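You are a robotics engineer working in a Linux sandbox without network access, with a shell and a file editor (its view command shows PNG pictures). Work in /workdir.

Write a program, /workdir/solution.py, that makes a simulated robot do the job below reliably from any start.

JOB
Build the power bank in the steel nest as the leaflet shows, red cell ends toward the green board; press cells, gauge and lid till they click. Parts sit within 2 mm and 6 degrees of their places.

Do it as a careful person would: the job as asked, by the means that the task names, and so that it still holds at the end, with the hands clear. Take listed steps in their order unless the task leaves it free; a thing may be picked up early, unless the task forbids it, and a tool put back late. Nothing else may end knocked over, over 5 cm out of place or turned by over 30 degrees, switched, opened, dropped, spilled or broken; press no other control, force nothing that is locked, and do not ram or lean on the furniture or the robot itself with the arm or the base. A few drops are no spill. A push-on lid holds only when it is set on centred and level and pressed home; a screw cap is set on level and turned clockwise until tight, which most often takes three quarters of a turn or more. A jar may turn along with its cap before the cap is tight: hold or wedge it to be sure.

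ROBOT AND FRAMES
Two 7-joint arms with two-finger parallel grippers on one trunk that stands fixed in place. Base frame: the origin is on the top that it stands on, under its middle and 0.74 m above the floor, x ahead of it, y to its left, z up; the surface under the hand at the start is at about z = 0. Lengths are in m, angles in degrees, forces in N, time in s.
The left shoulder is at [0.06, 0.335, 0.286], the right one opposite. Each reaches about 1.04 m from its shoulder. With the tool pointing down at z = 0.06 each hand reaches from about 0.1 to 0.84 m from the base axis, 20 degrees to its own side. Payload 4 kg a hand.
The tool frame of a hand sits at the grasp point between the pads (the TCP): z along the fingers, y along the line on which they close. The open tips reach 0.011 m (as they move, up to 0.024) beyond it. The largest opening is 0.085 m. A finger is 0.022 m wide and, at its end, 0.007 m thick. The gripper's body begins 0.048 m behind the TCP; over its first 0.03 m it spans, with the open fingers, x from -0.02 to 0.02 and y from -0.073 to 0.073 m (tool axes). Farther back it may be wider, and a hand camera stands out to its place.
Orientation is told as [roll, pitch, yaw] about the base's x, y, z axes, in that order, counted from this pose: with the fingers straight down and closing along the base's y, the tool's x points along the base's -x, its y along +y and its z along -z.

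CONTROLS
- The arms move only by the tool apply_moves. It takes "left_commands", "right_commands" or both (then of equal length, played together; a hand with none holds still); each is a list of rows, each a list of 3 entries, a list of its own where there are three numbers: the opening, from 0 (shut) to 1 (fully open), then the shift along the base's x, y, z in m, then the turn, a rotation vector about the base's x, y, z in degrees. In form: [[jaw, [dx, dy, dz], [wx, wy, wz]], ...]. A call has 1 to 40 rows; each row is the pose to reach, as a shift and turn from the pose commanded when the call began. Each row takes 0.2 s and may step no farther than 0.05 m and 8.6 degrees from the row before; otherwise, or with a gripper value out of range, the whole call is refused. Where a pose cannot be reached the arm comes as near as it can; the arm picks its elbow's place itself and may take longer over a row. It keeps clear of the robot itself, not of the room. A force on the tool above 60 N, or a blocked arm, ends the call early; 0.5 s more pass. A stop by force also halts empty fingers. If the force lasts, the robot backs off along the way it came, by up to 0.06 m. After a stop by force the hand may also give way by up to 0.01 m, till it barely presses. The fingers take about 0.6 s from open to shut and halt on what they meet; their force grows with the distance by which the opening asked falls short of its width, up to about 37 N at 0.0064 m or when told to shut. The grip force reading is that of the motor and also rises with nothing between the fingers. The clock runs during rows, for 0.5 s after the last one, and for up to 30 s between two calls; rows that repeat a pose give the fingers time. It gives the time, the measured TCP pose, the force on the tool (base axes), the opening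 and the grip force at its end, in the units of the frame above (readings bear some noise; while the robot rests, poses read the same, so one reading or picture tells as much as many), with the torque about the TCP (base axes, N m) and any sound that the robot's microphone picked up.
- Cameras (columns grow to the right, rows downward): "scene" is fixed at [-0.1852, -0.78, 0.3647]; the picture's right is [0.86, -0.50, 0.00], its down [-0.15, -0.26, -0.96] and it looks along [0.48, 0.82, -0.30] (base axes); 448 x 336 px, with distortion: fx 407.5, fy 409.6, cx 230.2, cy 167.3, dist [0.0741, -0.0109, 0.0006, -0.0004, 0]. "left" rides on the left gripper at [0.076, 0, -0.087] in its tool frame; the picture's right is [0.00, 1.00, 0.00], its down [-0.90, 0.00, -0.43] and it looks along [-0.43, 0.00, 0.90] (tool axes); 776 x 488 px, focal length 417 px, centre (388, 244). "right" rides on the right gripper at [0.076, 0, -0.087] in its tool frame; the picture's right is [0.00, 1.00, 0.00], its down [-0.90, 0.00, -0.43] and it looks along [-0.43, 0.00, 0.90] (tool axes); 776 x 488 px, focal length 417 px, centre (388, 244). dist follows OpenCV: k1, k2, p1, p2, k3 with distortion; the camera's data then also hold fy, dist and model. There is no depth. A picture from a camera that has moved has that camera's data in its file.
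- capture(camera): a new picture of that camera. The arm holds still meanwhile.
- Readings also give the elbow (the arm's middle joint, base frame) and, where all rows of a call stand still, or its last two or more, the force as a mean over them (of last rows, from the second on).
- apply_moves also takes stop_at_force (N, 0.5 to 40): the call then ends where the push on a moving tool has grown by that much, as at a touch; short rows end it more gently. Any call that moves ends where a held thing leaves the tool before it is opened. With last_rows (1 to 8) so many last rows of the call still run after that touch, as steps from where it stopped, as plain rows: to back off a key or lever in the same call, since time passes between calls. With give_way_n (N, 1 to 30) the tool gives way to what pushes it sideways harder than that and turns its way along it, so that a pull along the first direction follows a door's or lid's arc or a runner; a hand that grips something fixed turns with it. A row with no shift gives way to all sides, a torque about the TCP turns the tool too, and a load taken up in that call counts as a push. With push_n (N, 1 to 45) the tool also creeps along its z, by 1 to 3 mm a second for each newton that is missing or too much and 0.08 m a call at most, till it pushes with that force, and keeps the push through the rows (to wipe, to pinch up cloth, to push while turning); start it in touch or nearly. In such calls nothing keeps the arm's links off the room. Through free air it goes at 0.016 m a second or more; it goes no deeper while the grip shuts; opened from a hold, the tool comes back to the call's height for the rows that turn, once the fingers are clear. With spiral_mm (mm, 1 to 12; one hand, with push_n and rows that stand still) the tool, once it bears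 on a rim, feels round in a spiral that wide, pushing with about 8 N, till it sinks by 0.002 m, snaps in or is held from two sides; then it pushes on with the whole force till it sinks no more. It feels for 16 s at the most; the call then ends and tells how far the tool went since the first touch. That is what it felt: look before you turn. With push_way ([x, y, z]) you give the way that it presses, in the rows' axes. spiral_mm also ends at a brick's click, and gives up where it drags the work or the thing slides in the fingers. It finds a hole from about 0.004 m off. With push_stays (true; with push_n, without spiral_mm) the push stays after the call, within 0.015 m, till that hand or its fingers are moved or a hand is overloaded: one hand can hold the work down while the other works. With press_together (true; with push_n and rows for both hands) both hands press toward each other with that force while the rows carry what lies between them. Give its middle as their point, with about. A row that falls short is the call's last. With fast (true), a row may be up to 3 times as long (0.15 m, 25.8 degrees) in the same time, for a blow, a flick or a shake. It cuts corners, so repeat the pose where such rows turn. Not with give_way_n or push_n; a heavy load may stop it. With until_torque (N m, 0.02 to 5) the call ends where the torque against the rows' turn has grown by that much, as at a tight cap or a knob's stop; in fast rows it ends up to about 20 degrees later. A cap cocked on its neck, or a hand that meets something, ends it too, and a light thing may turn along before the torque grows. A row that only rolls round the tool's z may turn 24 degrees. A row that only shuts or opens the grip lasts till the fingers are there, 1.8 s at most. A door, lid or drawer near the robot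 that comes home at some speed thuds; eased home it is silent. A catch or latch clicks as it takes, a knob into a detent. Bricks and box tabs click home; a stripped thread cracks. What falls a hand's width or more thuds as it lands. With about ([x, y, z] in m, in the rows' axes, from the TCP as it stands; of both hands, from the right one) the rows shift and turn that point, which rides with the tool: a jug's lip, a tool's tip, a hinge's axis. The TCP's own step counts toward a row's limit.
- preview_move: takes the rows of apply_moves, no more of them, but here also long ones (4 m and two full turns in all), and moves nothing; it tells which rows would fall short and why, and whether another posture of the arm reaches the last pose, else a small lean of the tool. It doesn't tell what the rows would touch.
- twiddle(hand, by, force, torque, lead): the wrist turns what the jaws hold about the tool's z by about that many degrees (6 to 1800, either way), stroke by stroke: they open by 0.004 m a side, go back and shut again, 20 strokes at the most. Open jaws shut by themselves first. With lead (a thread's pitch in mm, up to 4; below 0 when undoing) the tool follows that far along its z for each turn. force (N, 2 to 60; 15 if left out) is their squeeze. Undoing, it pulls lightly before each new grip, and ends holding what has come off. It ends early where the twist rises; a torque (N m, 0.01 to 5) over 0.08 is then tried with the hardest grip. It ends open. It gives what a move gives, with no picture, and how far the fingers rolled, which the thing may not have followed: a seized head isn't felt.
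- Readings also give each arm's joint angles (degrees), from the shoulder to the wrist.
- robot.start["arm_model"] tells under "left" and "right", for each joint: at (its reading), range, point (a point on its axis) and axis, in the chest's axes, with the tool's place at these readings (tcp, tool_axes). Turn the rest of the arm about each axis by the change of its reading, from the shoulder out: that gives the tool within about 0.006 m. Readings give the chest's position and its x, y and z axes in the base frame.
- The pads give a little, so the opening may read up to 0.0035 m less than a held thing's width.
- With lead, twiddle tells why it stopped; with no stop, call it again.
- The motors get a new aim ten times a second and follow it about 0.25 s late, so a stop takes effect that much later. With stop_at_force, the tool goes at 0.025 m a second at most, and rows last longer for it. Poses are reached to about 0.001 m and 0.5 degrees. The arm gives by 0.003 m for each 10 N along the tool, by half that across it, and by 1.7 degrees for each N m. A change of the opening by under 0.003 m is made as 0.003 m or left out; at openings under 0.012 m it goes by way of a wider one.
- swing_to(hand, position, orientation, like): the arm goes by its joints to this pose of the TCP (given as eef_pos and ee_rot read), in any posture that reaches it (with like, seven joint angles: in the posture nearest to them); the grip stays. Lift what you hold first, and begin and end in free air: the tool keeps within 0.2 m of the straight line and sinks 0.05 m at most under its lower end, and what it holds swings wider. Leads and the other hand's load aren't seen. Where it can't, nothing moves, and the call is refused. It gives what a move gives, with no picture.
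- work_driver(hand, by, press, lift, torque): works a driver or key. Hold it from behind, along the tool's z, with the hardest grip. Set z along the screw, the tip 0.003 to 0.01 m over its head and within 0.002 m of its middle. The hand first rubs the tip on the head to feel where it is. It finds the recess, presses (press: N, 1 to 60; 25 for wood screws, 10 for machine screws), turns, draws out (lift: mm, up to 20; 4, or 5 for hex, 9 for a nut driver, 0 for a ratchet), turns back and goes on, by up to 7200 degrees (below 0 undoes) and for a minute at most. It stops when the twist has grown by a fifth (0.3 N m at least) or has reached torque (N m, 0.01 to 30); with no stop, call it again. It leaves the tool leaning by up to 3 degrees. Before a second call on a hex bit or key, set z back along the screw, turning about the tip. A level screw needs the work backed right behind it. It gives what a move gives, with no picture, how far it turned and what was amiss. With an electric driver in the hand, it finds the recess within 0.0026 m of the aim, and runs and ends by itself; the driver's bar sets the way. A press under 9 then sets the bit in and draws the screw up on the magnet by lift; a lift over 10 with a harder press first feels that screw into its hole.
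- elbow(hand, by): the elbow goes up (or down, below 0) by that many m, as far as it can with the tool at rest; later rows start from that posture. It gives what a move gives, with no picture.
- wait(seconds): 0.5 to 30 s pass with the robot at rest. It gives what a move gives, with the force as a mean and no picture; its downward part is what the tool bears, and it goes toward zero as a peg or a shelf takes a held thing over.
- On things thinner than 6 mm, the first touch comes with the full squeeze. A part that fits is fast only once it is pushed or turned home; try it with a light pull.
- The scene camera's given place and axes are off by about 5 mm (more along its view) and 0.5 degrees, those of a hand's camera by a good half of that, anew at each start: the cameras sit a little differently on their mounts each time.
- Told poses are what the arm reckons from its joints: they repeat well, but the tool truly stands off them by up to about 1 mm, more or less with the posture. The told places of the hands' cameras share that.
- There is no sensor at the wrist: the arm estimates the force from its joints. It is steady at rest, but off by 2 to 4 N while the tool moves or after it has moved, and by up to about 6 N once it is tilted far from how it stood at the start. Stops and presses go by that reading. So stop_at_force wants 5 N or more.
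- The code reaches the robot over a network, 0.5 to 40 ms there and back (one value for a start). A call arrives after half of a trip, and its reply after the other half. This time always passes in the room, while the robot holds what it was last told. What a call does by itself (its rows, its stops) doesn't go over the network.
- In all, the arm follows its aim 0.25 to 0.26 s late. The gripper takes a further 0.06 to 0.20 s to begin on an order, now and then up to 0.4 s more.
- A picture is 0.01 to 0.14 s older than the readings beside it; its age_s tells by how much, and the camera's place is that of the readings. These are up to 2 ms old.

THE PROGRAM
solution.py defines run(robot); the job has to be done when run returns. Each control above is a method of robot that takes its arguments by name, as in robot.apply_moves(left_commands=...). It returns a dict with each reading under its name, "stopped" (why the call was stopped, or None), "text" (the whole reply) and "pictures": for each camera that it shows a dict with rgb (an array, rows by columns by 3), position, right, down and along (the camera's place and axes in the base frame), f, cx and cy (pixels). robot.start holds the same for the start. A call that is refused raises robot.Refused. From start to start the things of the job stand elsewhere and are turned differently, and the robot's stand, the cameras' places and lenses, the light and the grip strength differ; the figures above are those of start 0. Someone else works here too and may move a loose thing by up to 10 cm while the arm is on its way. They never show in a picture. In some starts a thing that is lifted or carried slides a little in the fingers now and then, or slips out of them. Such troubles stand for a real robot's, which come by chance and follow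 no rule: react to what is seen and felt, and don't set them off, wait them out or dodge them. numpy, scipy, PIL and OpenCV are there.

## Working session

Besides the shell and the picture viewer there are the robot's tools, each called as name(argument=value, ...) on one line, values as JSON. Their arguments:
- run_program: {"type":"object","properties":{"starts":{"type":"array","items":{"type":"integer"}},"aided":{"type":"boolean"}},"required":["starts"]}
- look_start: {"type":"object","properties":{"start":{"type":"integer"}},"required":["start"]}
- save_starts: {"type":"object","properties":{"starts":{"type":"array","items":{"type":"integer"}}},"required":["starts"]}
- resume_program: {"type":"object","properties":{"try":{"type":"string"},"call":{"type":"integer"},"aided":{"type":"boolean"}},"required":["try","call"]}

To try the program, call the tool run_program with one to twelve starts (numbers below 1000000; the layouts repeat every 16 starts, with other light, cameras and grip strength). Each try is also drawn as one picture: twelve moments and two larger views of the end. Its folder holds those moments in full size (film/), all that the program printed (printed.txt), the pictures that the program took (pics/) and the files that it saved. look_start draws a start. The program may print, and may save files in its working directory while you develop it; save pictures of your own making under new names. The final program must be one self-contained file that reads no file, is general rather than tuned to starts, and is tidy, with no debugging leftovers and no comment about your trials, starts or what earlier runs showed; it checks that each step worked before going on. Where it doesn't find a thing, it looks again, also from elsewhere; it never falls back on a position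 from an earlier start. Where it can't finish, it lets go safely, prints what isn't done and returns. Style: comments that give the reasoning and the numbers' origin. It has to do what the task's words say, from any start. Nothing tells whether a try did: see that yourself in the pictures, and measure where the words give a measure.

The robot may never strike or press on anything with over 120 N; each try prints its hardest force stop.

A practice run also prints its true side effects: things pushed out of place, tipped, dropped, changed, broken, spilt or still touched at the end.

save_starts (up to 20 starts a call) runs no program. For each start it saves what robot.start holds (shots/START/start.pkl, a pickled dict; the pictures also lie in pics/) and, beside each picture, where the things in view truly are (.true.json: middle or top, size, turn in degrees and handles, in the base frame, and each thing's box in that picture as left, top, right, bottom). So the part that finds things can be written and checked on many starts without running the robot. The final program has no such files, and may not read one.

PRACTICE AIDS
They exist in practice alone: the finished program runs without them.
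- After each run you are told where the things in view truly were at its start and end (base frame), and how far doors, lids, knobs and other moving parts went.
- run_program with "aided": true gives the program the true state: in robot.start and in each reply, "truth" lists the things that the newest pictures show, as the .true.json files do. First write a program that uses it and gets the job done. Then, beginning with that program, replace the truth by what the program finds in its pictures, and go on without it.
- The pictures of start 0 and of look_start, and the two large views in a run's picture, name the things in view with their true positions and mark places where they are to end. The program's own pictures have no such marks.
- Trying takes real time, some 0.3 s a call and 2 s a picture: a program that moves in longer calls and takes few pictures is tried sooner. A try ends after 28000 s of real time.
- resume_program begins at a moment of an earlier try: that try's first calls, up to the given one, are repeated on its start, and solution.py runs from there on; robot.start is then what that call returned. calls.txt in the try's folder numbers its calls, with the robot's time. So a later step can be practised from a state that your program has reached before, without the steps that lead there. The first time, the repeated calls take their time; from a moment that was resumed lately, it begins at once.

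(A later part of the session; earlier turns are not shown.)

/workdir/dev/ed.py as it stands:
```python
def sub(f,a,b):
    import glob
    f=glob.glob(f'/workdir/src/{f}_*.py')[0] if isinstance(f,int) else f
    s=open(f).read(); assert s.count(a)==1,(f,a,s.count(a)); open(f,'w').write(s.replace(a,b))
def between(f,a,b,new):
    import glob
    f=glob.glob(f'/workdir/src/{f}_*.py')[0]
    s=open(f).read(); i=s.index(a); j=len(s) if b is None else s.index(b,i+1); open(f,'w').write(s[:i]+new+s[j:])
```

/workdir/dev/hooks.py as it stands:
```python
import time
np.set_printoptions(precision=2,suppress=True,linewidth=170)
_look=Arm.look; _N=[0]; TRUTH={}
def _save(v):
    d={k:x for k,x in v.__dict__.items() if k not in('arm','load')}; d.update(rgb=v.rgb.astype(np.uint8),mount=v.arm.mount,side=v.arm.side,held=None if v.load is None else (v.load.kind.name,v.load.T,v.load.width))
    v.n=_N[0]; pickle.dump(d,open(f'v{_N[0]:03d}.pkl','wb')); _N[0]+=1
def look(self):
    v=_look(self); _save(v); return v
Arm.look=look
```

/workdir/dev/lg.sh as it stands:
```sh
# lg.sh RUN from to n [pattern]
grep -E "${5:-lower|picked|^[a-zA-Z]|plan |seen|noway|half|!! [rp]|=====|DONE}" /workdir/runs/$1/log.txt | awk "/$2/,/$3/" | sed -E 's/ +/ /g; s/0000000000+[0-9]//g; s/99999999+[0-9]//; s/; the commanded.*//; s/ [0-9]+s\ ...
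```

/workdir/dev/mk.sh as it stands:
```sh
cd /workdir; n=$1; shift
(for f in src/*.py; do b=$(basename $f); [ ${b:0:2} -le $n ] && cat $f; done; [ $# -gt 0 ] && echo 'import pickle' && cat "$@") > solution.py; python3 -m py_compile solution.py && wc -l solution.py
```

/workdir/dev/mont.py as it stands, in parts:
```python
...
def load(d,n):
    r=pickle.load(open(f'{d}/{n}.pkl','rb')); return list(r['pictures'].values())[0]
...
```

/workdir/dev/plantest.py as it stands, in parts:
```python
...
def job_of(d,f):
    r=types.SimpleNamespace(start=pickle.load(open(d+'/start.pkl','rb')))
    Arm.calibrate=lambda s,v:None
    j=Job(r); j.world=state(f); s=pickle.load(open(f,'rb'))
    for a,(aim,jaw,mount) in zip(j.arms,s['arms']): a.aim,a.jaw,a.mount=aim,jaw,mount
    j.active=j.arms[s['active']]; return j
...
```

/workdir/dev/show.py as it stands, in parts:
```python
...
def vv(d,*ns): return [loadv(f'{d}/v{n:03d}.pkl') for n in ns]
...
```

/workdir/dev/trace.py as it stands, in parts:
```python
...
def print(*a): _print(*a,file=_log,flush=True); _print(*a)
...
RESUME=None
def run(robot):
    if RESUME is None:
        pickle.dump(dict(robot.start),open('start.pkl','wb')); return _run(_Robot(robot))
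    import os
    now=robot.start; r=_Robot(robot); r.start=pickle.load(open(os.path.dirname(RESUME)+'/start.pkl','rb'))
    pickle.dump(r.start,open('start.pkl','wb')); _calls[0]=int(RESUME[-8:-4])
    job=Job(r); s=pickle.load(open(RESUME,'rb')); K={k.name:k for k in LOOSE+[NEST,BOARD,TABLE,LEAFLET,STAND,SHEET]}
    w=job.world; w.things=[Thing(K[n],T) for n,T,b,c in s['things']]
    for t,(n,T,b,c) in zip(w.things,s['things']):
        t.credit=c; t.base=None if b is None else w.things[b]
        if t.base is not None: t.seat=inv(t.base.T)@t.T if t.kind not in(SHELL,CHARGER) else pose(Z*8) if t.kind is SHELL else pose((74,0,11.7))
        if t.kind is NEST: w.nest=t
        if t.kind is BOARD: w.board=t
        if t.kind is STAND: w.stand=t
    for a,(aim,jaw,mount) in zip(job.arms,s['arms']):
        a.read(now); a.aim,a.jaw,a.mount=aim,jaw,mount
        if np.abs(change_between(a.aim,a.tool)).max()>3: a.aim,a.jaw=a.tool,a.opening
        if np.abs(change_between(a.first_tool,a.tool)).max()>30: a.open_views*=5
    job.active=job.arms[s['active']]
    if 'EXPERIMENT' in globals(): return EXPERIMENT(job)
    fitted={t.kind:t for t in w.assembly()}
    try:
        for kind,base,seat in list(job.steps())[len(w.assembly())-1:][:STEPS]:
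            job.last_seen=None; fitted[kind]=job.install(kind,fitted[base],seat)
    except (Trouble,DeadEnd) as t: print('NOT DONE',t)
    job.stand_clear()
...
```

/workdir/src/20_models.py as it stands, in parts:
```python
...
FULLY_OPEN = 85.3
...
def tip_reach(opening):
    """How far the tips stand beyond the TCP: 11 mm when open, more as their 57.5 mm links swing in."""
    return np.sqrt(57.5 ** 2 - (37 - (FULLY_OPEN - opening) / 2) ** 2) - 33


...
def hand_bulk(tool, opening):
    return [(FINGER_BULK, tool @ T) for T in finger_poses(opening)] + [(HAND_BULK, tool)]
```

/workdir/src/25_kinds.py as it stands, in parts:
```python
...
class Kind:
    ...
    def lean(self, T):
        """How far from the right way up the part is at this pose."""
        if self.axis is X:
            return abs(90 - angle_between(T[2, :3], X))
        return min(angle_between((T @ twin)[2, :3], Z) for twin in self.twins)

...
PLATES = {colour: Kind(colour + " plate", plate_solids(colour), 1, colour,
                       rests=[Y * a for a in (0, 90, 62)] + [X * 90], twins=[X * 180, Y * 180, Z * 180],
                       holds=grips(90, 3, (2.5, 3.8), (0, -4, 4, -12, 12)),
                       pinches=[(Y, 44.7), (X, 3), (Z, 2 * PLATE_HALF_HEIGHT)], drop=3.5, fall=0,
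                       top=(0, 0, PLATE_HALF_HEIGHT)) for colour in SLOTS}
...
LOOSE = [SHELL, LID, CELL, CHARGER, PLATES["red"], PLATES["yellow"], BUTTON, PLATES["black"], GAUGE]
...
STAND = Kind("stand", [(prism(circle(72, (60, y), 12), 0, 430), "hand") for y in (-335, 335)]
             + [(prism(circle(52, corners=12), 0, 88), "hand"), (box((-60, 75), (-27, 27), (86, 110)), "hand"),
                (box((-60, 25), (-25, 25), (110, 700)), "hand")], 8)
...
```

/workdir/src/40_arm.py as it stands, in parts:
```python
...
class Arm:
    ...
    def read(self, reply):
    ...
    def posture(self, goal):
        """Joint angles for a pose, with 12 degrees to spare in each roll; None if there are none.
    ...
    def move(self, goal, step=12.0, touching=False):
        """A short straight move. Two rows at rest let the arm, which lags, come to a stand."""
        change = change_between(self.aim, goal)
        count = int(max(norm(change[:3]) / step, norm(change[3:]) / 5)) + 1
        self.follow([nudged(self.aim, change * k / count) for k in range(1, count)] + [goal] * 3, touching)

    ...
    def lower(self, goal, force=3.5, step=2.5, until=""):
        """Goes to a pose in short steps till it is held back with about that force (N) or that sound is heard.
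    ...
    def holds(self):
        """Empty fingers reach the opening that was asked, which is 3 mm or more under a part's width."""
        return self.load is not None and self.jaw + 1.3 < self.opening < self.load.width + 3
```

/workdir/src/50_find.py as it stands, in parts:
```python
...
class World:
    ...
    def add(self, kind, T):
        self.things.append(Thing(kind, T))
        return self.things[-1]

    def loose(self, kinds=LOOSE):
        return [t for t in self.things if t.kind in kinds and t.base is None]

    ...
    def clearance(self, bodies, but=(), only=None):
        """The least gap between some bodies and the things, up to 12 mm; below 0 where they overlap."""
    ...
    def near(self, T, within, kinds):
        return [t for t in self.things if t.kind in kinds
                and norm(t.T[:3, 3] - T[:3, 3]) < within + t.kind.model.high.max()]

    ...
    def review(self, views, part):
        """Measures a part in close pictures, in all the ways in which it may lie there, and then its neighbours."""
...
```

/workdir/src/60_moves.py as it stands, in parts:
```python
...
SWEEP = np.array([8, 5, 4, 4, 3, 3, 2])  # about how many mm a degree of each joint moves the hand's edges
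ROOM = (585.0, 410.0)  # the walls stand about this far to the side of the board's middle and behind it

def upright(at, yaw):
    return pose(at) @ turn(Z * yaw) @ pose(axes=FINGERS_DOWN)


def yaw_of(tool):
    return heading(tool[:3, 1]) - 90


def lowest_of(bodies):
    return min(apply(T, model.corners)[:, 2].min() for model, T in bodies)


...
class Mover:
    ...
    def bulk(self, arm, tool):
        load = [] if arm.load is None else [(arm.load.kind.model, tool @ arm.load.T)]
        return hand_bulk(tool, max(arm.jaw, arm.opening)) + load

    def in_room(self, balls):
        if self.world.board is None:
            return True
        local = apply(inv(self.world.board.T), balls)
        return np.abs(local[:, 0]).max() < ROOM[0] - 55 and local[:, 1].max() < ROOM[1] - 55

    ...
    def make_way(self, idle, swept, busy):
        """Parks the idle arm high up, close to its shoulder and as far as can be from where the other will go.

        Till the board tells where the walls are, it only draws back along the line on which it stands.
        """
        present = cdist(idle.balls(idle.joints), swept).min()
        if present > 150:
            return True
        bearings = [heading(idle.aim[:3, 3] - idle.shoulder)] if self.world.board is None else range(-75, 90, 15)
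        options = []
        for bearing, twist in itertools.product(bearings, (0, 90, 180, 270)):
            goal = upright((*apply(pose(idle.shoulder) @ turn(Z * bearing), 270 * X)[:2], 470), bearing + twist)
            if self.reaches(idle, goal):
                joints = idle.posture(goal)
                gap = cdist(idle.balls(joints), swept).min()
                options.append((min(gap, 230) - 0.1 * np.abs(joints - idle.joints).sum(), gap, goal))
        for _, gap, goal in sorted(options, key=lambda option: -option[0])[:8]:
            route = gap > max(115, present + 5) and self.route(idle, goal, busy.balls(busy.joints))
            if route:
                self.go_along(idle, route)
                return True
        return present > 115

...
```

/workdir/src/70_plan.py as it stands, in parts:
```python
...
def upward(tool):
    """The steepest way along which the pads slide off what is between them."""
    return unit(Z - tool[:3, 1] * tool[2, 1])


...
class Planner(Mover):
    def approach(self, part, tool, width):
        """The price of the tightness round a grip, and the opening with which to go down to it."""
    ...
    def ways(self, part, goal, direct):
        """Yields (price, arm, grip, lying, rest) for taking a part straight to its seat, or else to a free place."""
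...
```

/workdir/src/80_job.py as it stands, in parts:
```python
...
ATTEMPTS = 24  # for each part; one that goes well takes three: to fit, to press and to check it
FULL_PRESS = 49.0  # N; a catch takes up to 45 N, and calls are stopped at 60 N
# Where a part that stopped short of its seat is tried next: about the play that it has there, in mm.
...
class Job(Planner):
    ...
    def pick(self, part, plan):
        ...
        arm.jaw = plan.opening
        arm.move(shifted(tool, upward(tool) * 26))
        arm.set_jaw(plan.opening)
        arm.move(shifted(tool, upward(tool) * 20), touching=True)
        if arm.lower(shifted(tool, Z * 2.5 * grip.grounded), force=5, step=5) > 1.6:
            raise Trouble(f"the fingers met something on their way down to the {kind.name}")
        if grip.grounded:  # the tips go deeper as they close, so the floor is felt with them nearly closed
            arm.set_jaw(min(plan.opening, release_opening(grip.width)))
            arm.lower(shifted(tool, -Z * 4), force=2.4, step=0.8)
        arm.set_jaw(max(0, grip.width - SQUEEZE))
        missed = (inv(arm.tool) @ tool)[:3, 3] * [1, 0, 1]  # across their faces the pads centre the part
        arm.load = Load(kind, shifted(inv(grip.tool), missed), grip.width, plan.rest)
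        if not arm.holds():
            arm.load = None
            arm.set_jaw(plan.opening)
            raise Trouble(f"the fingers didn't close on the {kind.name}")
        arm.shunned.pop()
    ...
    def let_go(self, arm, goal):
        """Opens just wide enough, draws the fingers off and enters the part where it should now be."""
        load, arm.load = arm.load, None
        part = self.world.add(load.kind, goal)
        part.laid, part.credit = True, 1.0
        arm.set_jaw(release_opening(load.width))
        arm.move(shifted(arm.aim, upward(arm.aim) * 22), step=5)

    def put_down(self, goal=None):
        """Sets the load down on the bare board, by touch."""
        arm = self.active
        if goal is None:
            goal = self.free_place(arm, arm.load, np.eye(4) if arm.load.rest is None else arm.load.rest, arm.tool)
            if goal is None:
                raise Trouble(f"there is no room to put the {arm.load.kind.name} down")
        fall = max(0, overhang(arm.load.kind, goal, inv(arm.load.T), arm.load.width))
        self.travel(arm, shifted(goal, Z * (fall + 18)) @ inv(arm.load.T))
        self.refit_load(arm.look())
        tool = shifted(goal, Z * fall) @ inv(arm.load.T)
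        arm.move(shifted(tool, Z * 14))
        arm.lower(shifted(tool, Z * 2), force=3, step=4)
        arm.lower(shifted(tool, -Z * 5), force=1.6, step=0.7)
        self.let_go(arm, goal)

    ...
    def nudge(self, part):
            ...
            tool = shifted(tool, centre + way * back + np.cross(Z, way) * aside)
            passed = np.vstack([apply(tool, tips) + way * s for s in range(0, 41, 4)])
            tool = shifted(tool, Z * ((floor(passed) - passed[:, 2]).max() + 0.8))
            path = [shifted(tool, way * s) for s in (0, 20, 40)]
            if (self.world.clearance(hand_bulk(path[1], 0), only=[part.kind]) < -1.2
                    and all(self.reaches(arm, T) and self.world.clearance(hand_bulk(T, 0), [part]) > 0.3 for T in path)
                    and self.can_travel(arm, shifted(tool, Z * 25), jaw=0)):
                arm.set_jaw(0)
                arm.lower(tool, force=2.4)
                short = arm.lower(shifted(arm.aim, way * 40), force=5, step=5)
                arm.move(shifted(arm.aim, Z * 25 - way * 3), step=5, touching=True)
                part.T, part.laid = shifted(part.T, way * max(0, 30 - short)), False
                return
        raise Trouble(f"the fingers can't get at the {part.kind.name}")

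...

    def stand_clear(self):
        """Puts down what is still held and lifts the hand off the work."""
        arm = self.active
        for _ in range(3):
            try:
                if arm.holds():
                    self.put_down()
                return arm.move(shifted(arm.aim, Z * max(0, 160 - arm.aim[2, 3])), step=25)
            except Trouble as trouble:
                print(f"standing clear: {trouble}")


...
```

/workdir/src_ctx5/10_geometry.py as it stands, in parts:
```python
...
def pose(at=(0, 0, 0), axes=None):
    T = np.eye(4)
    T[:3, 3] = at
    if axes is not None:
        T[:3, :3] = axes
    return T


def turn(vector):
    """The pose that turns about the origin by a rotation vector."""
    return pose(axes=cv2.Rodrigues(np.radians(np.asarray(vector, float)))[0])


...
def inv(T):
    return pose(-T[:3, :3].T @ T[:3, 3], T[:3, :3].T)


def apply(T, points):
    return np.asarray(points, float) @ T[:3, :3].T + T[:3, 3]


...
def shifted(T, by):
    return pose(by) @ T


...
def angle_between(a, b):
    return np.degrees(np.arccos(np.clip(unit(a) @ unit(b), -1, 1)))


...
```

View /workdir/runs/034_start38/film.png

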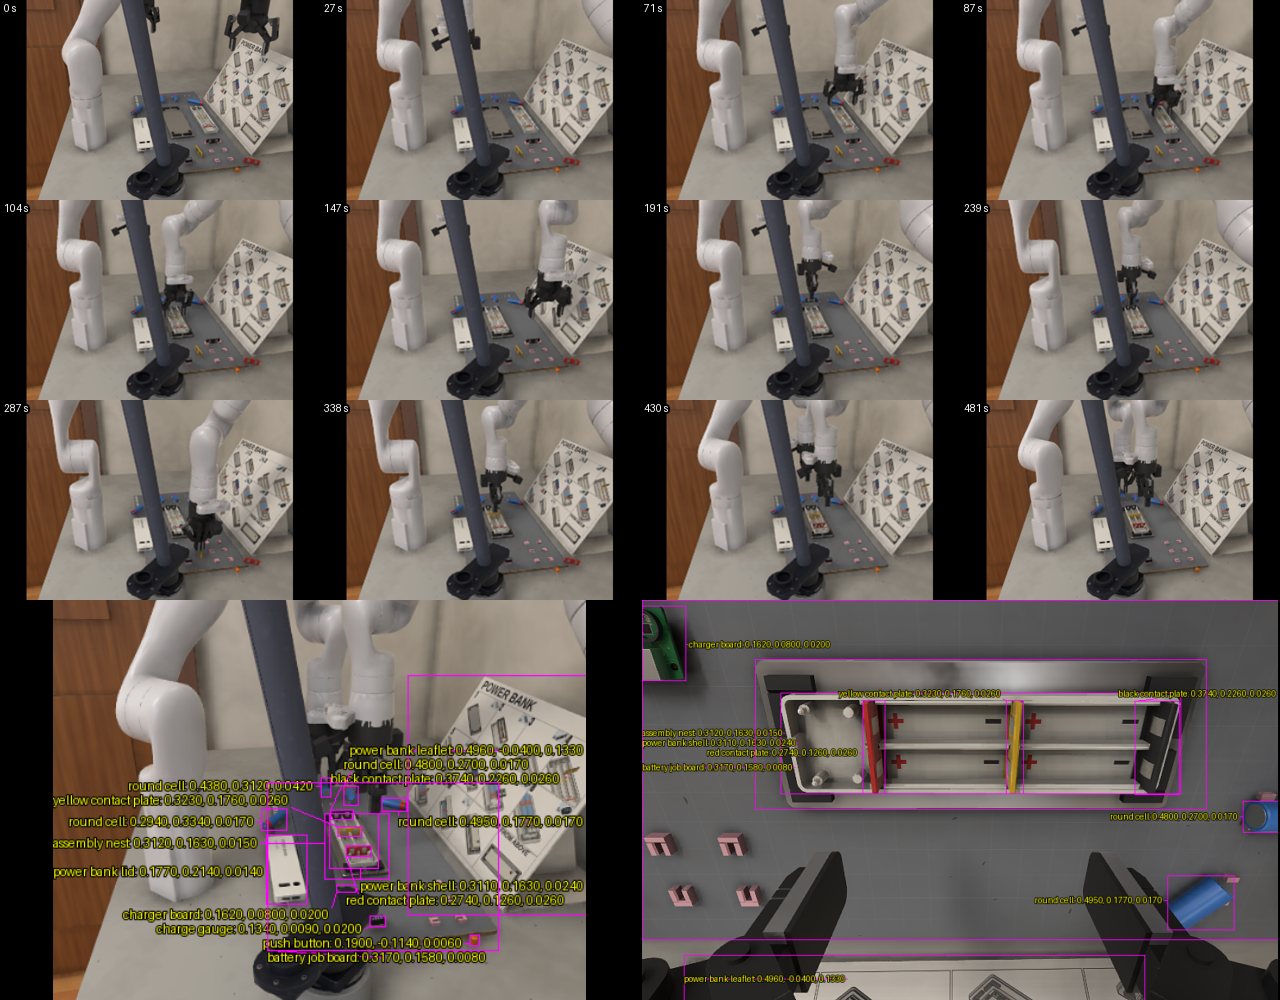

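```bash
cd /workdir; cat > /tmp/e7.py <<'EOF'
exec(open('/workdir/dev/ed.py').read())
sub(60,"ROOM = (585.0, 410.0)  # the walls stand about this far to the side of the board's middle and behind it","ROOM = (585.0, 410.0)  # the two walls stand about this far to the left of the board's middle and behind it")
sub(60,"return np.abs(local[:, 0]).max() < ROOM[0] - 55 and local[:, 1].max() < ROOM[1] - 55","return (local[:, :2] * [-1, 1] + 55 < ROOM).all()")
sub(60,'''        for bearing, twist in itertools.product(bearings, (0, 90, 180, 270)):
            goal = upright((*apply(pose(idle.shoulder) @ turn(Z * bearing), 270 * X)[:2], 470), bearing + twist)
''','''        for bearing, out, twist in itertools.product(bearings, (270, 400), (0, 90, 180, 270)):
            goal = upright((*apply(pose(idle.shoulder) @ turn(Z * bearing), out * X)[:2], 470), bearing + twist)
''')
sub(60,"options.append((min(gap, 230) - 0.1 * np.abs(joints - idle.joints).sum(), gap, goal))","options.append((min(gap, 230) - 0.3 * out - 0.1 * np.abs(joints - idle.joints).sum(), gap, goal))")
sub(60,"key=lambda option: -option[0])[:8]:","key=lambda option: -option[0])[:16]:")
between(80,'    def stand_clear','def run(','''    def set_down_here(self):
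        """Lowers the load till it rests on whatever is under it, and lets it go."""
        arm = self.active
        arm.lower(shifted(arm.aim, -Z * (lowest_of(self.bulk(arm, arm.aim)) + 5)), force=3)
        self.let_go(arm, arm.tool @ arm.load.T)

    def stand_clear(self):
        """Puts down what is still held and lifts the hand off the work."""
        arm = self.active
        for release in (self.put_down, self.put_down, self.set_down_here):
            try:
                if arm.holds():
                    release()
                return arm.move(shifted(arm.aim, Z * max(0, 160 - arm.aim[2, 3])), step=25)
            except Trouble as trouble:
                print(f"standing clear: {trouble}")


''')
EOF
python3 /tmp/e7.py; bash dev/mk.sh 99 dev/hooks.py dev/trace.py; for r in 16 24 27 28 31; do echo "== $r"; grep -E '!!|noway|half|stage \[' runs/034_start$r/log.txt | sed -E 's/ +/ /g' | cut -c1-120 | head -8; done; bash dev/lg.sh 030_start10 '===== gauge' 'DONE button' 40 'picked|^[a-zA-Z]|plan |seen|last look|=====|DONE|lower.*f?5'
```

```text
1990 solution.py
== 16
[111 v20 52s] plan right w 3 G pen 2.2 open 17 yaw -88 tilt 38 stage [393.65 -63.12 17.21]
[209 v31 60s] !! stopped (right hand): the held thing left the tool; the commanded pose is now the measured one None
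[218 v34 68s] plan right w 44.7 G pen 2.7 open 58.7 yaw -87 tilt 33 stage [393.65 -63.12 17.25]
[410 v60 97s] plan right w 65 pen 0.4 open 79 yaw -270 tilt 8 stage [393.65 -63.12 19.28]
[424 v61 97s] !! stopped in row 7 (right hand): the held thing left the tool; the commanded pose is now the measured one
[446 v64 99s] !! stopped (right hand): the held thing left the tool; the commanded pose is now the measured one None
== 24
[501 v78 115s] plan right w 10 G pen 3.6 open 24 yaw -1 tilt 29 stage [392.91 -64.2 14. ]
[525 v79 116s] half swing [ 386. -167. 107.] [ 512. -142. 132.]
[526 v79 116s] half swing [ 512. -142. 132.] [353. -53. 100.]
[544 v82 129s] plan right w 10 G pen 2.6 open 24 yaw -267 tilt 45 stage [ 392.87 -104.2 14.62]
== 27
== 28
== 31
[504 v74] ===== gauge
[510 v76] seen gauge at [ 266.8 -238.6 25.8]  left true-est [ 17.3 -60.4 -6.3] yaw -90.0 tilt 0
[510 v76] plan left w 20 pen 1.8 open 34 yaw -180 tilt 41 stage [392.79 -64.66 10.71]
[514 v77] last look 0.09 [ 3.65 1.96 -0.35 -0.18 0.17 -0.04]
gauge: the gauge has moved
[520 v79] seen gauge at [ 287.1 -299.2 16. ]  left true-est [0.9 0.2 0. ] yaw -90.0 tilt 0
[520 v79] plan left w 20 pen 0 open 34 yaw 90 tilt 0 stage None
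[523 v80] last look 0.84 [-0.17 0.06 -0.08 0.47 -0.04 0.05]
[531 v80] lower {f5, s5} short 0.06 F [ 0.2 -1.7 0.5]
[533 v80] picked 20.0 -1.1
[544 v81] lower {f4} short 2.65 F [ 1.5 -0.8 3.1]
[552 v83] seen gauge at [ 298.1 -130.6 30.3]  left true-est [ 0.9 0.6 -0.3] yaw -91.0 tilt 0
[570 v85] seen gauge at [ 298.3 -130.7 29.8]  left true-est [ 0.7 0.7 -0.8] yaw -91.0 tilt 0
[570 v85] DONE gauge
[570 v85] ===== button
[576 v87] seen button at [ 161.4 -303.1 6.7]  left true-est [ 0.6 0.1 -0.7] yaw -44.0 tilt 0
[576 v87] plan left w 10 pen 1.5 open 24 yaw -185 tilt 22 stage [392.79 -64.66 14.73]
button: the left arm has no clear way
[582 v89] seen button at [ 161.4 -303.6 5.6]  left true-est [0.6 0.6 0.4] yaw -44.0 tilt 0
[582 v89] plan left w 10 pen 2.5 open 15 yaw -160 tilt 22 stage [392.79 -64.66 13.59]
[586 v90] last look 0.56 [-0.27 -0.02 0.01 -0.03 0.06 -0. ]
[595 v90] lower {f5, s5} short 4.09 F [-1.4 -2.7 0.8] open 14.8 snap
button: the fingers met something on their way down to the button
[602 v92] seen button at [ 161.5 -303.2 6.2]  left true-est [ 0.5 0.2 -0.2] yaw -44.0 tilt 0
button: the fingers can't get at the button
[608 v94] seen button at [ 161.7 -303.4 6.4]  left true-est [ 0.3 0.4 -0.4] yaw -44.0 tilt 0
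[608 v94] plan left w 10 pen 2.1 open 24 yaw -180 tilt 22 stage [392.79 -64.66 14.36]
[611 v95] last look 0.55 [ 0.07 -0.14 -0.01 0.01 0.05 0. ]
[619 v95] lower {f5, s5} short 0.44 F [ 1.1 -2.3 0. ] open 24.0 snap
[621 v95] picked 10.0 -0.8
[634 v96] lower {f1.6, s0.7} short 5.99 F [ 0.3 -2.3 0.7]
[643 v98] seen button at [392.9 -64.9 13.8]  left true-est [1.1 0.9 0.2] yaw -103.0 tilt 0
[643 v98] plan left w 10 pen 0 open 24 yaw -240 tilt 0 stage None
[646 v99] last look 0.79 [ 0.1 0.01 -0.03 0.11 0.04 -0. ]
[654 v99] lower {f5, s5} short -0.32 F [ 2.4 -1.6 0.1]
[656 v99] picked 10.0 -0.7
[666 v100] lower {f4} short -0.41 F [ 1.5 -1.5 1.6]
[674 v102] seen button at [ 317.8 -131.1 35.1]  left true-est [ 0.2 0.1 -0.1] yaw 138.0 tilt 0
[674 v102] DONE button
```

```bash
cd /workdir; bash dev/lg.sh 034_start16 '^.40[0-9] ' 'DONE' 26 'picked|^[a-zA-Z]|plan |seen|last look|=====|DONE|lower|load 30'; bash dev/lg.sh 034_start24 '===== button' 'DONE' 26 'picked|^[a-zA-Z]|plan |seen|=====|DONE|lower'
```

```text
[404 v58] seen cell at [294.6 -10.8 27.3]  right true-est [-0.6 -0.2 -0.3] yaw -90.0 tilt 80
[404 v58] DONE cell
[404 v58] ===== cell
[410 v60] seen cell at [189.7 217.4 8.5]  right true-est [ 0.3 -0.4 0.5] yaw 1.0 tilt 0
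[410 v60] plan right w 65 pen 0.4 open 79 yaw -270 tilt 8 stage [393.65 -63.12 19.28]
[415 v61] last look 0.89 [ 0.16 0.37 -0.27 -0.02 0.06 0.07]
[422 v61] lower {f5, s5} short 0.68 F [ 0.7 -0.2 0.3] open 79.1 snap
cell: stopped in row 7 (right hand): the held thing left the tool
[431 v63] seen cell at [408.8 72.1 16.5]  right true-est [ 0.2 -0.1 0.5] yaw 9.0 tilt 11
[431 v63] plan right w 18.12 pen 0 open 32.12 yaw 9 tilt 0 stage None
[434 v64] last look 0.71 [ 0.12 0.08 0.19 0.01 -0.15 -0.01]
[442 v64] lower {f5, s5} short -0.65 F [ 0.8 -0.8 -0.2]
[444 v64] picked 17.8 -3.9
cell: stopped (right hand): the held thing left the tool
[455 v67] seen cell at [416.4 47.6 16.9]  right true-est [ 0.6 -0.6 0.1] yaw -44.0 tilt 32
[455 v67] plan right w 18.12 pen 0 open 32.12 yaw -224 tilt 0 stage None
[458 v68] last look 0.0 [ 0.02 0.01 -0. 0. 0. 0.01]
cell: the cell has moved
[464 v70] seen cell at [395.7 2.3 16.6]  right true-est [ 0.3 -0.3 0.4] yaw -156.0 tilt 167
[464 v70] plan right w 18.12 pen 0 open 32.12 yaw 24 tilt 0 stage None
[467 v71] last look 0.65 [ 0.78 -0.09 0.15 -0. -0.02 0. ]
[475 v71] lower {f5, s5} short 0.0 F [ 0.8 -0.3 0.3]
[477 v71] picked 17.8 -0.6
[481 v72] load 30 0.48 [ 0.01 -0.02 0.36 -0.01 0.04 0.02] 0.45 true-est [ 0.8 -0.2 -0.4] yaw -90.0 tilt 167
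[491 v72] lower {f4} short -0.65 F [ 0.7 -0.8 0. ]
[499 v74] seen cell at [316.4 -81.6 27.4]  right true-est [-0.4 -0.4 -0.4] yaw -90.0 tilt 169
[493 v76] ===== button
[501 v78] seen button at [ 464.8 -270.6 5.1]  right true-est [ 0.2 0.6 -0.1] yaw 90.0 tilt 90
[501 v78] plan right w 10 G pen 3.6 open 24 yaw -1 tilt 29 stage [392.91 -64.2 14. ]
[512 v79] lower {f5, s5} short -0.22 F [-1.2 0.9 0.5] open 23.9 snap
[519 v79] lower {f2.4, s0.8} short 3.48 F [0. 0.3 3.5] open 14.5 snap
[521 v79] picked 10.1 -9.0
[534 v80] lower {f3, s4} short -0.21 F [-2.2 2.7 0.2]
[535 v80] lower {f1.6, s0.7} short 6.89 F [-2.2 2.6 0.1]
[544 v82] seen button at [394.3 -53.4 13.7]  right true-est [-0.3 0.4 -0.7] yaw -177.0 tilt 90
[544 v82] plan right w 10 G pen 2.6 open 24 yaw -267 tilt 45 stage [ 392.87 -104.2 14.62]
[555 v83] lower {f5, s5} short 0.51 F [-4. 1.9 -0.5]
[564 v83] lower {f2.4, s0.8} short 2.91 F [-3.3 1.1 1. ]
[566 v83] picked 10.1 -1.5
[575 v84] lower {f3, s4} short 0.15 F [-2.1 2.4 0.6]
[582 v84] lower {f1.6, s0.7} short 4.25 F [-2.9 2.5 2.3]
[591 v86] seen button at [ 393. -104.9 14.2]  right true-est [ 0. -0.1 -0.2] yaw -124.0 tilt 0
[591 v86] plan right w 10 pen 0 open 24 yaw -270 tilt 0 stage None
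[601 v87] lower {f5, s5} short 0.59 F [-2.4 1.9 -1.1]
[603 v87] picked 9.7 -0.7
[614 v88] lower {f4} short 0.31 F [-1.3 1.1 2.7]
[622 v90] seen button at [ 317.6 -130.7 35.5]  right true-est [-0.6 0.7 -0.5] yaw -35.0 tilt 0
[622 v90] DONE button
```

```bash
cd /workdir; python3 - <<'EOF'
exec(open('/workdir/dev/ed.py').read())
sub(80,"arm.lower(shifted(tool, -Z * 5), force=1.6, step=0.7)","arm.lower(shifted(tool, -Z * 5), force=LIGHT_TOUCH, step=0.7)")
sub(80,"arm.lower(shifted(tool, -Z * 4), force=2.4, step=0.8)","arm.lower(shifted(tool, -Z * 4), force=LIGHT_TOUCH, step=0.7)")
sub(80,"arm.lower(tool, force=2.4)","arm.lower(tool, force=LIGHT_TOUCH)")
sub(80,"FULL_PRESS =","LIGHT_TOUCH = 2.4  # N: a lag of 1.1 mm, more than the joints' sticking makes up in one short step\nFULL_PRESS =")
EOF
bash dev/mk.sh 99 dev/hooks.py dev/trace.py
```

```text
1991 solution.py
```

run_program(starts=[38,25,19,26,23,29], aided=true)

```text
start 38: the program ran to its end; ended at 1252 s after 716 calls; force stops 0; side effects: none; picture: runs/035_start38/film.png
truly, at the start (base frame, m): power bank shell middle [0.387, 0.088, 0.016], turned -135.0 degrees; black contact plate middle [0.267, -0.006, 0.017], turned -135.0 degrees; yellow contact plate middle [0.19, 0.005, 0.017], turned 143.0 degrees; red contact plate middle [0.241, -0.138, 0.014], turned 36.0 degrees; charger board middle [0.162, 0.08, 0.02], turned -45.0 degrees; push button middle [0.19, -0.114, 0.006], turned 175.0 degrees; round cell middle [0.495, 0.177, 0.017], turned -85.0 degrees; round cell middle [0.481, 0.27, 0.017], turned 45.0 degrees; round cell middle [0.438, 0.313, 0.017], turned 45.0 degrees; round cell middle [0.294, 0.334, 0.017], turned -175.0 degrees; charge gauge middle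 [0.134, 0.009, 0.02], turned -135.0 degrees; power bank lid middle [0.177, 0.214, 0.014], turned -135.0 degrees; power bank leaflet middle [0.496, -0.04, 0.133], turned -134.0 degrees; assembly nest middle [0.312, 0.163, 0.015], turned -135.0 degrees; battery job board middle [0.317, 0.158, 0.008], turned -135.0 degrees
truly, at the end (base frame, m): power bank shell middle [0.312, 0.164, 0.024], turned -135.0 degrees; black contact plate middle [0.375, 0.225, 0.026], turned -135.0 degrees; yellow contact plate middle [0.325, 0.176, 0.026], turned 45.0 degrees; red contact plate middle [0.275, 0.126, 0.026], turned -135.0 degrees; charger board middle [0.26, 0.111, 0.032], turned -135.0 degrees; push button middle [0.273, 0.108, 0.035], turned -90.0 degrees; round cell middle [0.292, 0.159, 0.027], turned -135.0 degrees; round cell middle [0.358, 0.193, 0.027], turned -135.0 degrees; round cell middle [0.342, 0.209, 0.027], turned -135.0 degrees; round cell middle [0.308, 0.143, 0.027], turned -135.0 degrees; charge gauge middle [0.26, 0.121, 0.033], turned -135.0 degrees; power bank lid middle [0.312, 0.164, 0.033], turned -135.0 degrees; assembly nest middle [0.312, 0.163, 0.015], turned -135.0 degrees; battery job board middle [0.318, 0.158, 0.008], turned -135.0 degrees; power bank leaflet middle [0.496, -0.04, 0.133], turned -134.0 degrees
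cell: stopped in row 3 (left hand): the held thing left the tool; the commanded pose is now the measured one
charger board: stopped (left hand): the held thing left the tool; the commanded pose is now the measured one
charger board: stopped (left hand): the held thing left the tool; the commanded pose is now the measured one
The power bank is built.

start 25: the program ran to its end; ended at 668 s after 388 calls; force stops 0; side effects: none; picture: runs/035_start25/film.png
truly, at the start (base frame, m): power bank shell middle [0.431, -0.078, 0.016], turned -90.0 degrees; black contact plate middle [0.382, -0.008, 0.017], turned 18.0 degrees; yellow contact plate middle [0.383, -0.277, 0.017], turned 102.0 degrees; red contact plate middle [0.158, -0.293, 0.007], turned -23.0 degrees; charger board middle [0.258, -0.229, 0.02], turned 0.0 degrees; round cell middle [0.304, 0.142, 0.017], turned -169.0 degrees; round cell middle [0.389, 0.149, 0.017], turned -94.0 degrees; round cell middle [0.394, 0.046, 0.017], turned 3.0 degrees; round cell middle [0.195, 0.178, 0.017], turned 168.0 degrees; charge gauge middle [0.288, -0.299, 0.02], turned -90.0 degrees; power bank lid middle [0.161, -0.066, 0.013], turned 107.0 degrees; power bank leaflet middle [0.577, -0.084, 0.133], turned -89.0 degrees; assembly nest middle [0.305, -0.064, 0.015], turned -90.0 degrees; battery job board middle [0.313, -0.064, 0.008], turned -90.0 degrees
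truly, at the end (base frame, m): power bank shell middle [0.305, -0.064, 0.024], turned -90.0 degrees; black contact plate middle [0.305, 0.024, 0.027], turned -90.0 degrees; yellow contact plate middle [0.305, -0.046, 0.026], turned 90.0 degrees; red contact plate middle [0.157, -0.293, 0.007], turned -24.0 degrees; charger board middle [0.258, -0.229, 0.02], turned 0.0 degrees; push button middle [0.329, -0.332, 0.014], turned 141.0 degrees; round cell middle [0.304, 0.142, 0.017], turned -169.0 degrees; round cell middle [0.389, 0.149, 0.017], turned -93.0 degrees; round cell middle [0.394, 0.046, 0.017], turned 3.0 degrees; round cell middle [0.195, 0.178, 0.017], turned 168.0 degrees; charge gauge middle [0.288, -0.299, 0.02], turned -90.0 degrees; power bank lid middle [0.161, -0.066, 0.013], turned 107.0 degrees; assembly nest middle [0.305, -0.064, 0.015], turned -90.0 degrees; battery job board middle [0.313, -0.064, 0.008], turned -90.0 degrees
red plate: the fingers can't get at the red plate
red plate: the fingers can't get at the red plate
red plate: the fingers can't get at the red plate
red plate: the fingers can't get at the red plate
red plate: the fingers can't get at the red plate
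red plate: the fingers can't get at the red plate
red plate: the fingers can't get at the red plate
red plate: the fingers can't get at the red plate
red plate: the fingers can't get at the red plate
red plate: the fingers can't get at the red plate
red plate: the fingers can't get at the red plate
red plate: the fingers can't get at the red plate
red plate: the fingers can't get at the red plate
red plate: the fingers can't get at the red plate
red plate: the fingers can't get at the red plate
red plate: the fingers can't get at the red plate
red plate: the fingers can't get at the red plate
red plate: the fingers can't get at the red plate
red plate: the fingers can't get at the red plate
red plate: the fingers can't get at the red plate
red plate: the fingers can't get at the red plate
red plate: the fingers can't get at the red plate
red plate: the fingers can't get at the red plate
red plate: the fingers can't get at the red plate
Stopped because the red plate couldn't be fitted. Not fitted: red plate, cell, cell, cell, cell, charger board, gauge, button, lid.

start 19: the program ran to its end; ended at 1574 s after 937 calls; force stops 0; side effects: none; picture: runs/035_start19/film.png
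truly, at the start (base frame, m): power bank shell middle [0.427, -0.091, 0.016], turned 89.0 degrees; black contact plate middle [0.307, -0.212, 0.017], turned -49.0 degrees; yellow contact plate middle [0.381, -0.136, 0.017], turned 180.0 degrees; red contact plate middle [0.372, -0.348, 0.005], turned -68.0 degrees; charger board middle [0.258, -0.229, 0.02], turned 0.0 degrees; push button middle [0.161, -0.282, 0.005], turned -90.0 degrees; round cell middle [0.409, 0.131, 0.017], turned -90.0 degrees; round cell middle [0.406, 0.04, 0.017], turned 157.0 degrees; round cell middle [0.289, 0.131, 0.017], turned 90.0 degrees; round cell middle [0.171, 0.162, 0.017], turned -123.0 degrees; charge gauge middle [0.288, -0.299, 0.02], turned -90.0 degrees; power bank lid middle [0.208, -0.064, 0.014], turned -90.0 degrees; power bank leaflet middle [0.583, -0.056, 0.133], turned -89.0 degrees; assembly nest middle [0.305, -0.064, 0.015], turned -90.0 degrees; battery job board middle [0.313, -0.064, 0.008], turned -90.0 degrees
truly, at the end (base frame, m): power bank shell middle [0.306, -0.064, 0.024], turned -90.0 degrees; charger board middle [0.306, -0.139, 0.032], turned -90.0 degrees; push button middle [0.318, -0.131, 0.035], turned 80.0 degrees; charge gauge middle [0.299, -0.131, 0.033], turned -90.0 degrees; power bank lid middle [0.306, -0.064, 0.033], turned -90.0 degrees; assembly nest middle [0.305, -0.064, 0.015], turned -90.0 degrees; battery job board middle [0.313, -0.064, 0.008], turned -90.0 degrees; power bank leaflet middle [0.583, -0.056, 0.133], turned -89.0 degrees
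black plate: no camera gets near the black plate
charger board: stopped (left hand): the held thing left the tool; the commanded pose is now the measured one
The power bank is built.

start 26: the program ran to its end; ended at 1285 s after 755 calls; force stops 0; side effects: none; picture: runs/035_start26/film.png
truly, at the start (base frame, m): power bank shell middle [0.411, -0.064, 0.016], turned -90.0 degrees; black contact plate middle [0.365, -0.244, 0.017], turned 126.0 degrees; yellow contact plate middle [0.445, -0.223, 0.017], turned -166.0 degrees; red contact plate middle [0.361, -0.351, 0.006], turned -90.0 degrees; charger board middle [0.258, -0.229, 0.02], turned 0.0 degrees; push button middle [0.162, -0.303, 0.006], turned -44.0 degrees; round cell middle [0.398, 0.077, 0.017], turned 118.0 degrees; round cell middle [0.349, 0.131, 0.017], turned 90.0 degrees; round cell middle [0.313, 0.157, 0.017], turned -91.0 degrees; round cell middle [0.465, 0.257, 0.009], turned -32.0 degrees; charge gauge middle [0.288, -0.299, 0.02], turned -90.0 degrees; power bank lid middle [0.174, -0.071, 0.014], turned 73.0 degrees; power bank leaflet middle [0.58, -0.064, 0.133], turned -90.0 degrees; assembly nest middle [0.305, -0.064, 0.015], turned -90.0 degrees; battery job board middle [0.313, -0.064, 0.008], turned -90.0 degrees
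truly, at the end (base frame, m): power bank shell middle [0.305, -0.064, 0.024], turned -90.0 degrees; push button middle [0.318, -0.13, 0.035], turned 137.0 degrees; charge gauge middle [0.299, -0.13, 0.033], turned -90.0 degrees; power bank lid middle [0.305, -0.064, 0.033], turned -90.0 degrees; assembly nest middle [0.305, -0.064, 0.015], turned -90.0 degrees; battery job board middle [0.313, -0.064, 0.008], turned -90.0 degrees; power bank leaflet middle [0.58, -0.064, 0.133], turned -90.0 degrees
shell: the shell has moved
The power bank is built.

start 23: the program ran to its end; ended at 1005 s after 620 calls; force stops 0; side effects: none; picture: runs/035_start23/film.png
truly, at the start (base frame, m): power bank shell middle [0.411, -0.064, 0.016], turned -90.0 degrees; black contact plate middle [0.449, 0.095, 0.017], turned -28.0 degrees; yellow contact plate middle [0.307, -0.222, 0.017], turned 178.0 degrees; red contact plate middle [0.39, -0.326, 0.017], turned 25.0 degrees; charger board middle [0.258, -0.229, 0.02], turned 0.0 degrees; round cell middle [0.409, 0.131, 0.017], turned -90.0 degrees; round cell middle [0.349, 0.131, 0.017], turned 90.0 degrees; round cell middle [0.289, 0.131, 0.017], turned 90.0 degrees; round cell middle [0.309, 0.265, 0.009], turned 126.0 degrees; charge gauge middle [0.288, -0.299, 0.02], turned -90.0 degrees; power bank lid middle [0.184, -0.319, 0.013], turned -103.0 degrees; power bank leaflet middle [0.575, -0.062, 0.133], turned -90.0 degrees; assembly nest middle [0.305, -0.064, 0.015], turned -90.0 degrees; battery job board middle [0.313, -0.064, 0.008], turned -90.0 degrees
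truly, at the end (base frame, m): power bank shell middle [0.305, -0.064, 0.024], turned -90.0 degrees; push button middle [0.318, -0.13, 0.035], turned -140.0 degrees; charge gauge middle [0.298, -0.131, 0.033], turned -90.0 degrees; power bank lid middle [0.305, -0.064, 0.033], turned -90.0 degrees; assembly nest middle [0.305, -0.064, 0.015], turned -90.0 degrees; battery job board middle [0.313, -0.064, 0.008], turned -90.0 degrees; power bank leaflet middle [0.575, -0.062, 0.133], turned -90.0 degrees
button: the fingers met something on their way down to the button
The power bank is built.

start 29: the program ran to its end; ended at 1437 s after 842 calls; force stops 0; side effects: none; picture: runs/035_start29/film.png
truly, at the start (base frame, m): power bank shell middle [0.411, -0.064, 0.016], turned -90.0 degrees; black contact plate middle [0.464, -0.284, 0.009], turned 3.0 degrees; yellow contact plate middle [0.418, -0.23, 0.017], turned 115.0 degrees; red contact plate middle [0.41, -0.352, 0.006], turned 144.0 degrees; charger board middle [0.258, -0.229, 0.02], turned 0.0 degrees; push button middle [0.206, -0.348, 0.006], turned 24.0 degrees; round cell middle [0.434, 0.102, 0.017], turned 49.0 degrees; round cell middle [0.345, 0.139, 0.017], turned 11.0 degrees; round cell middle [0.289, 0.131, 0.017], turned 90.0 degrees; round cell middle [0.403, 0.218, 0.015], turned 103.0 degrees; charge gauge middle [0.288, -0.299, 0.02], turned -90.0 degrees; power bank lid middle [0.156, 0.08, 0.012], turned 106.0 degrees; power bank leaflet middle [0.58, -0.064, 0.133], turned -90.0 degrees; assembly nest middle [0.305, -0.064, 0.015], turned -90.0 degrees; battery job board middle [0.313, -0.064, 0.008], turned -90.0 degrees
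truly, at the end (base frame, m): power bank shell middle [0.305, -0.065, 0.024], turned -90.0 degrees; charger board middle [0.306, -0.139, 0.032], turned -90.0 degrees; push button middle [0.318, -0.131, 0.035], turned 99.0 degrees; charge gauge middle [0.299, -0.131, 0.033], turned -91.0 degrees; power bank lid middle [0.305, -0.065, 0.033], turned -90.0 degrees; assembly nest middle [0.305, -0.064, 0.015], turned -90.0 degrees; battery job board middle [0.313, -0.064, 0.008], turned -90.0 degrees; power bank leaflet middle [0.58, -0.064, 0.133], turned -90.0 degrees
black plate: the black plate has moved
red plate: the right arm has no clear way
red plate: stopped in row 2 (right hand): the held thing left the tool; the commanded pose is now the measured one
red plate: a move was refused (it found no way there; nothing moved)
red plate: stopped in row 3 (left hand): the held thing left the tool; the commanded pose is now the measured one
The power bank is built.
```

```bash
cd /workdir; bash dev/lg.sh 035_start25 '===== red' 'XXX' 8; bash dev/lg.sh 035_start29 '===== red' 'DONE' 30 'picked|^[a-zA-Z]|plan |seen|=====|DONE|f2.4|2.4|noway|!! ref'; cat > /tmp/t.py <<'EOF'
exec(open('/workdir/dev/plantest.py').read())
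d='runs/035_start25'; K=PLATES['red']; f=sorted(glob.glob(d+'/state*'))[-1]
j=job_of(d,f); n=len(glob.glob(d+'/v*.pkl')); vs=vv(d,n-2,n-1); part=j.world.loose([K])[0]
j.world.review(vs[:2],part); j.active=j.arms[0]; j.arms[0].aim=vs[1].tool; print(part.T.round(2), [(t.kind.name,t.T[:3,3].round()) for t in j.world.near(part.T,60,LOOSE)])
pickle.dump(part.T,open('/tmp/T25.pkl','wb'))
seen=set(); n=0
for price,arm,grip,lying,rest in sorted(j.ways(part,np.eye(4),False),key=lambda o:o[0]):
    T=lying@grip.tool; key=(grip.width,round(yaw_of(T)),round(angle_between(T[:3,2],-Z)),round(K.lean(rest)),bool(grip.grounded))
    if key in seen: continue
    seen.add(key); G=shifted(T,upward(T)*38)
    print(round(price,1),key,[(a.posture(T) is not None, a.posture(G) is not None) for a in j.arms],round(j.world.clearance(hand_bulk(G,FULLY_OPEN),only=[STAND]),1),np.round(j.approach(part,T,grip.width),1),'tips',apply(inv(lying),apply(T,Z*tip_reach(grip.width))).round(1)); n+=1
    if n>24: break
EOF
export OMP_NUM_THREADS=1; python3 /tmp/t.py | sed 's/np.float64//g; s/True/T/g; s/False/F/g'
```

```text
[241 v32] ===== red plate
[249 v34] seen red plate at [ 156.2 -292.6 6.7]  left true-est [ 0.8 -0.4 0.3] yaw -24.0 tilt 90
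[249 v34] plan None
red plate: the fingers can't get at the red plate
[255 v36] seen red plate at [ 156.3 -292.6 6.6]  left true-est [ 0.7 -0.4 0.4] yaw -24.0 tilt 90
[255 v36] plan None
red plate: the fingers can't get at the red plate
[261 v38] seen red plate at [ 156.4 -292.4 7.1]  left true-est [ 0.6 -0.6 -0.1] yaw -24.0 tilt 90
[190 v31] ===== red plate
[196 v33] seen red plate at [ 409.6 -352.9 5.3]  right true-est [ 0.4 -0.1 -0.3] yaw 145.0 tilt 90
[196 v33] plan right w 16.9 G pen 29.5 open 25.9 yaw -216 tilt 6 stage [ 212.67 -104.11 9.38]
[214 v34] lower {f2.4, s0.7} short 3.75 F [-0.6 0.6 1.4]
[216 v34] picked 17.3 0.3
[230 v35] lower {f2.4, s0.7} short 5.32 F [-0.3 -0.2 3.7]
[239 v37] seen red plate at [ 212.8 -103.9 10.9]  right true-est [ 0.2 0.9 -0.9] yaw -59.0 tilt 90
[239 v37] plan right w 44.7 G pen 16.9 open 58.7 yaw -180 tilt 61 stage [232.9 35.85 17.38]
[239 v37] noway right [ 196. -104. 67.] False
red plate: the right arm has no clear way
[245 v39] seen red plate at [ 212.8 -103.8 10.7]  right true-est [ 0.2 0.8 -0.7] yaw -59.0 tilt 90
[245 v39] plan right w 44.7 G pen 16.8 open 58.7 yaw 0 tilt 61 stage [392.73 -64.41 17.11]
[262 v40] lower {f2.4, s0.7} short 5.28 F [1.7 1.2 2.9]
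red plate: stopped in row 2 (right hand): the held thing left the tool
[270 v42] seen red plate at [ 212.4 -103.9 10.9]  right true-est [ 0.6 0.9 -0.9] yaw -59.0 tilt 90
[270 v42] plan left w 44.7 G pen 16.9 open 58.7 yaw -180 tilt 61 stage [232.9 35.85 17.37]
[275 v42] !! refused left [ 3. -5. 4. 81. 0. 104. 91.] [ 107. 57. 0. 104. 65. 68. -161.] [330. 335. 470.] [ 195. -104. 67.] o
red plate: a move was refused (it found no way there; nothing moved)
[281 v44] seen red plate at [ 212.3 -103.4 10.2]  left true-est [ 0.7 0.4 -0.2] yaw -59.0 tilt 90
[281 v44] plan left w 44.7 G pen 16.9 open 58.7 yaw 0 tilt 61 stage [392.73 -64.41 16.63]
[297 v45] lower {f2.4, s0.7} short 6.24 F [-1.4 1.5 2. ]
red plate: stopped in row 3 (left hand): the held thing left the tool
[305 v47] seen red plate at [ 212.5 -100.9 10.5]  left true-est [ 0.5 -0.1 -0.5] yaw -8.0 tilt 90
[305 v47] plan left w 44.7 G pen 29.3 open 58.7 yaw 2 tilt 0 stage [ 392.57 -164.41 10.44]
[326 v48] lower {f2.4, s0.7} short 2.16 F [0.7 0.2 2.1]
[328 v48] picked 45.1 -2.3
[344 v49] lower {f2.4, s0.7} short 3.75 F [0.5 0. 1.8]
[353 v51] seen red plate at [ 392.4 -164.5 10.2]  left true-est [ 0.6 0.5 -0.2] yaw -65.0 tilt 90
[353 v51] plan left w 44.7 G pen 16.9 open 58.7 yaw 90 tilt 61 stage [392.73 -64.41 16.61]
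[374 v52] lower {f2.4, s0.7} short 2.95 F [-0.6 1.5 4.1]
[[   0.24    0.88   -0.41  156.32]
 [  -0.08   -0.4    -0.91 -292.55]
 [  -0.97    0.25   -0.03    6.26]
 [   0.      0.      0.      1.  ]] [('red plate', array([ 156., -293.,    6.]))]
47.6 (16.9, -204, 6, 90, T) [(T, T), (F, F)] -26.3 [ inf 30.9] tips [ 0.5 -9.   0. ]
48.4 (16.9, -24, 6, 90, T) [(T, T), (F, F)] -26.3 [ inf 30.9] tips [ 0.5 -9.   0. ]
50.0 (16.9, -204, 19, 90, T) [(T, T), (F, F)] -9.1 [ inf 30.9] tips [ 2.5 -8.5  0. ]
50.7 (16.9, -24, 19, 90, T) [(T, T), (F, F)] -21.8 [ inf 30.9] tips [ 2.5 -8.5  0. ]
52.3 (16.9, -204, 31, 90, T) [(F, F), (F, F)] -4.5 [12.3 21.9] tips [4.5 7.5 0. ]
53.0 (16.9, -24, 31, 90, T) [(F, F), (F, F)] -12.9 [ inf 30.9] tips [4.5 7.5 0. ]
55.9 (16.9, -204, 45, 90, T) [(T, T), (F, F)] -66.9 [ inf 30.9] tips [ 3.  7. -0.]
56.7 (16.9, -24, 45, 90, T) [(T, T), (F, F)] -66.9 [ inf 30.9] tips [ 3.  7. -0.]
66.4 (16.9, -204, 7, 90, T) [(T, T), (F, F)] -49.4 [ inf 30.9] tips [0.5 9.  0. ]
67.1 (16.9, -24, 7, 90, T) [(T, T), (F, F)] -49.4 [ inf 30.9] tips [0.5 9.  0. ]
```

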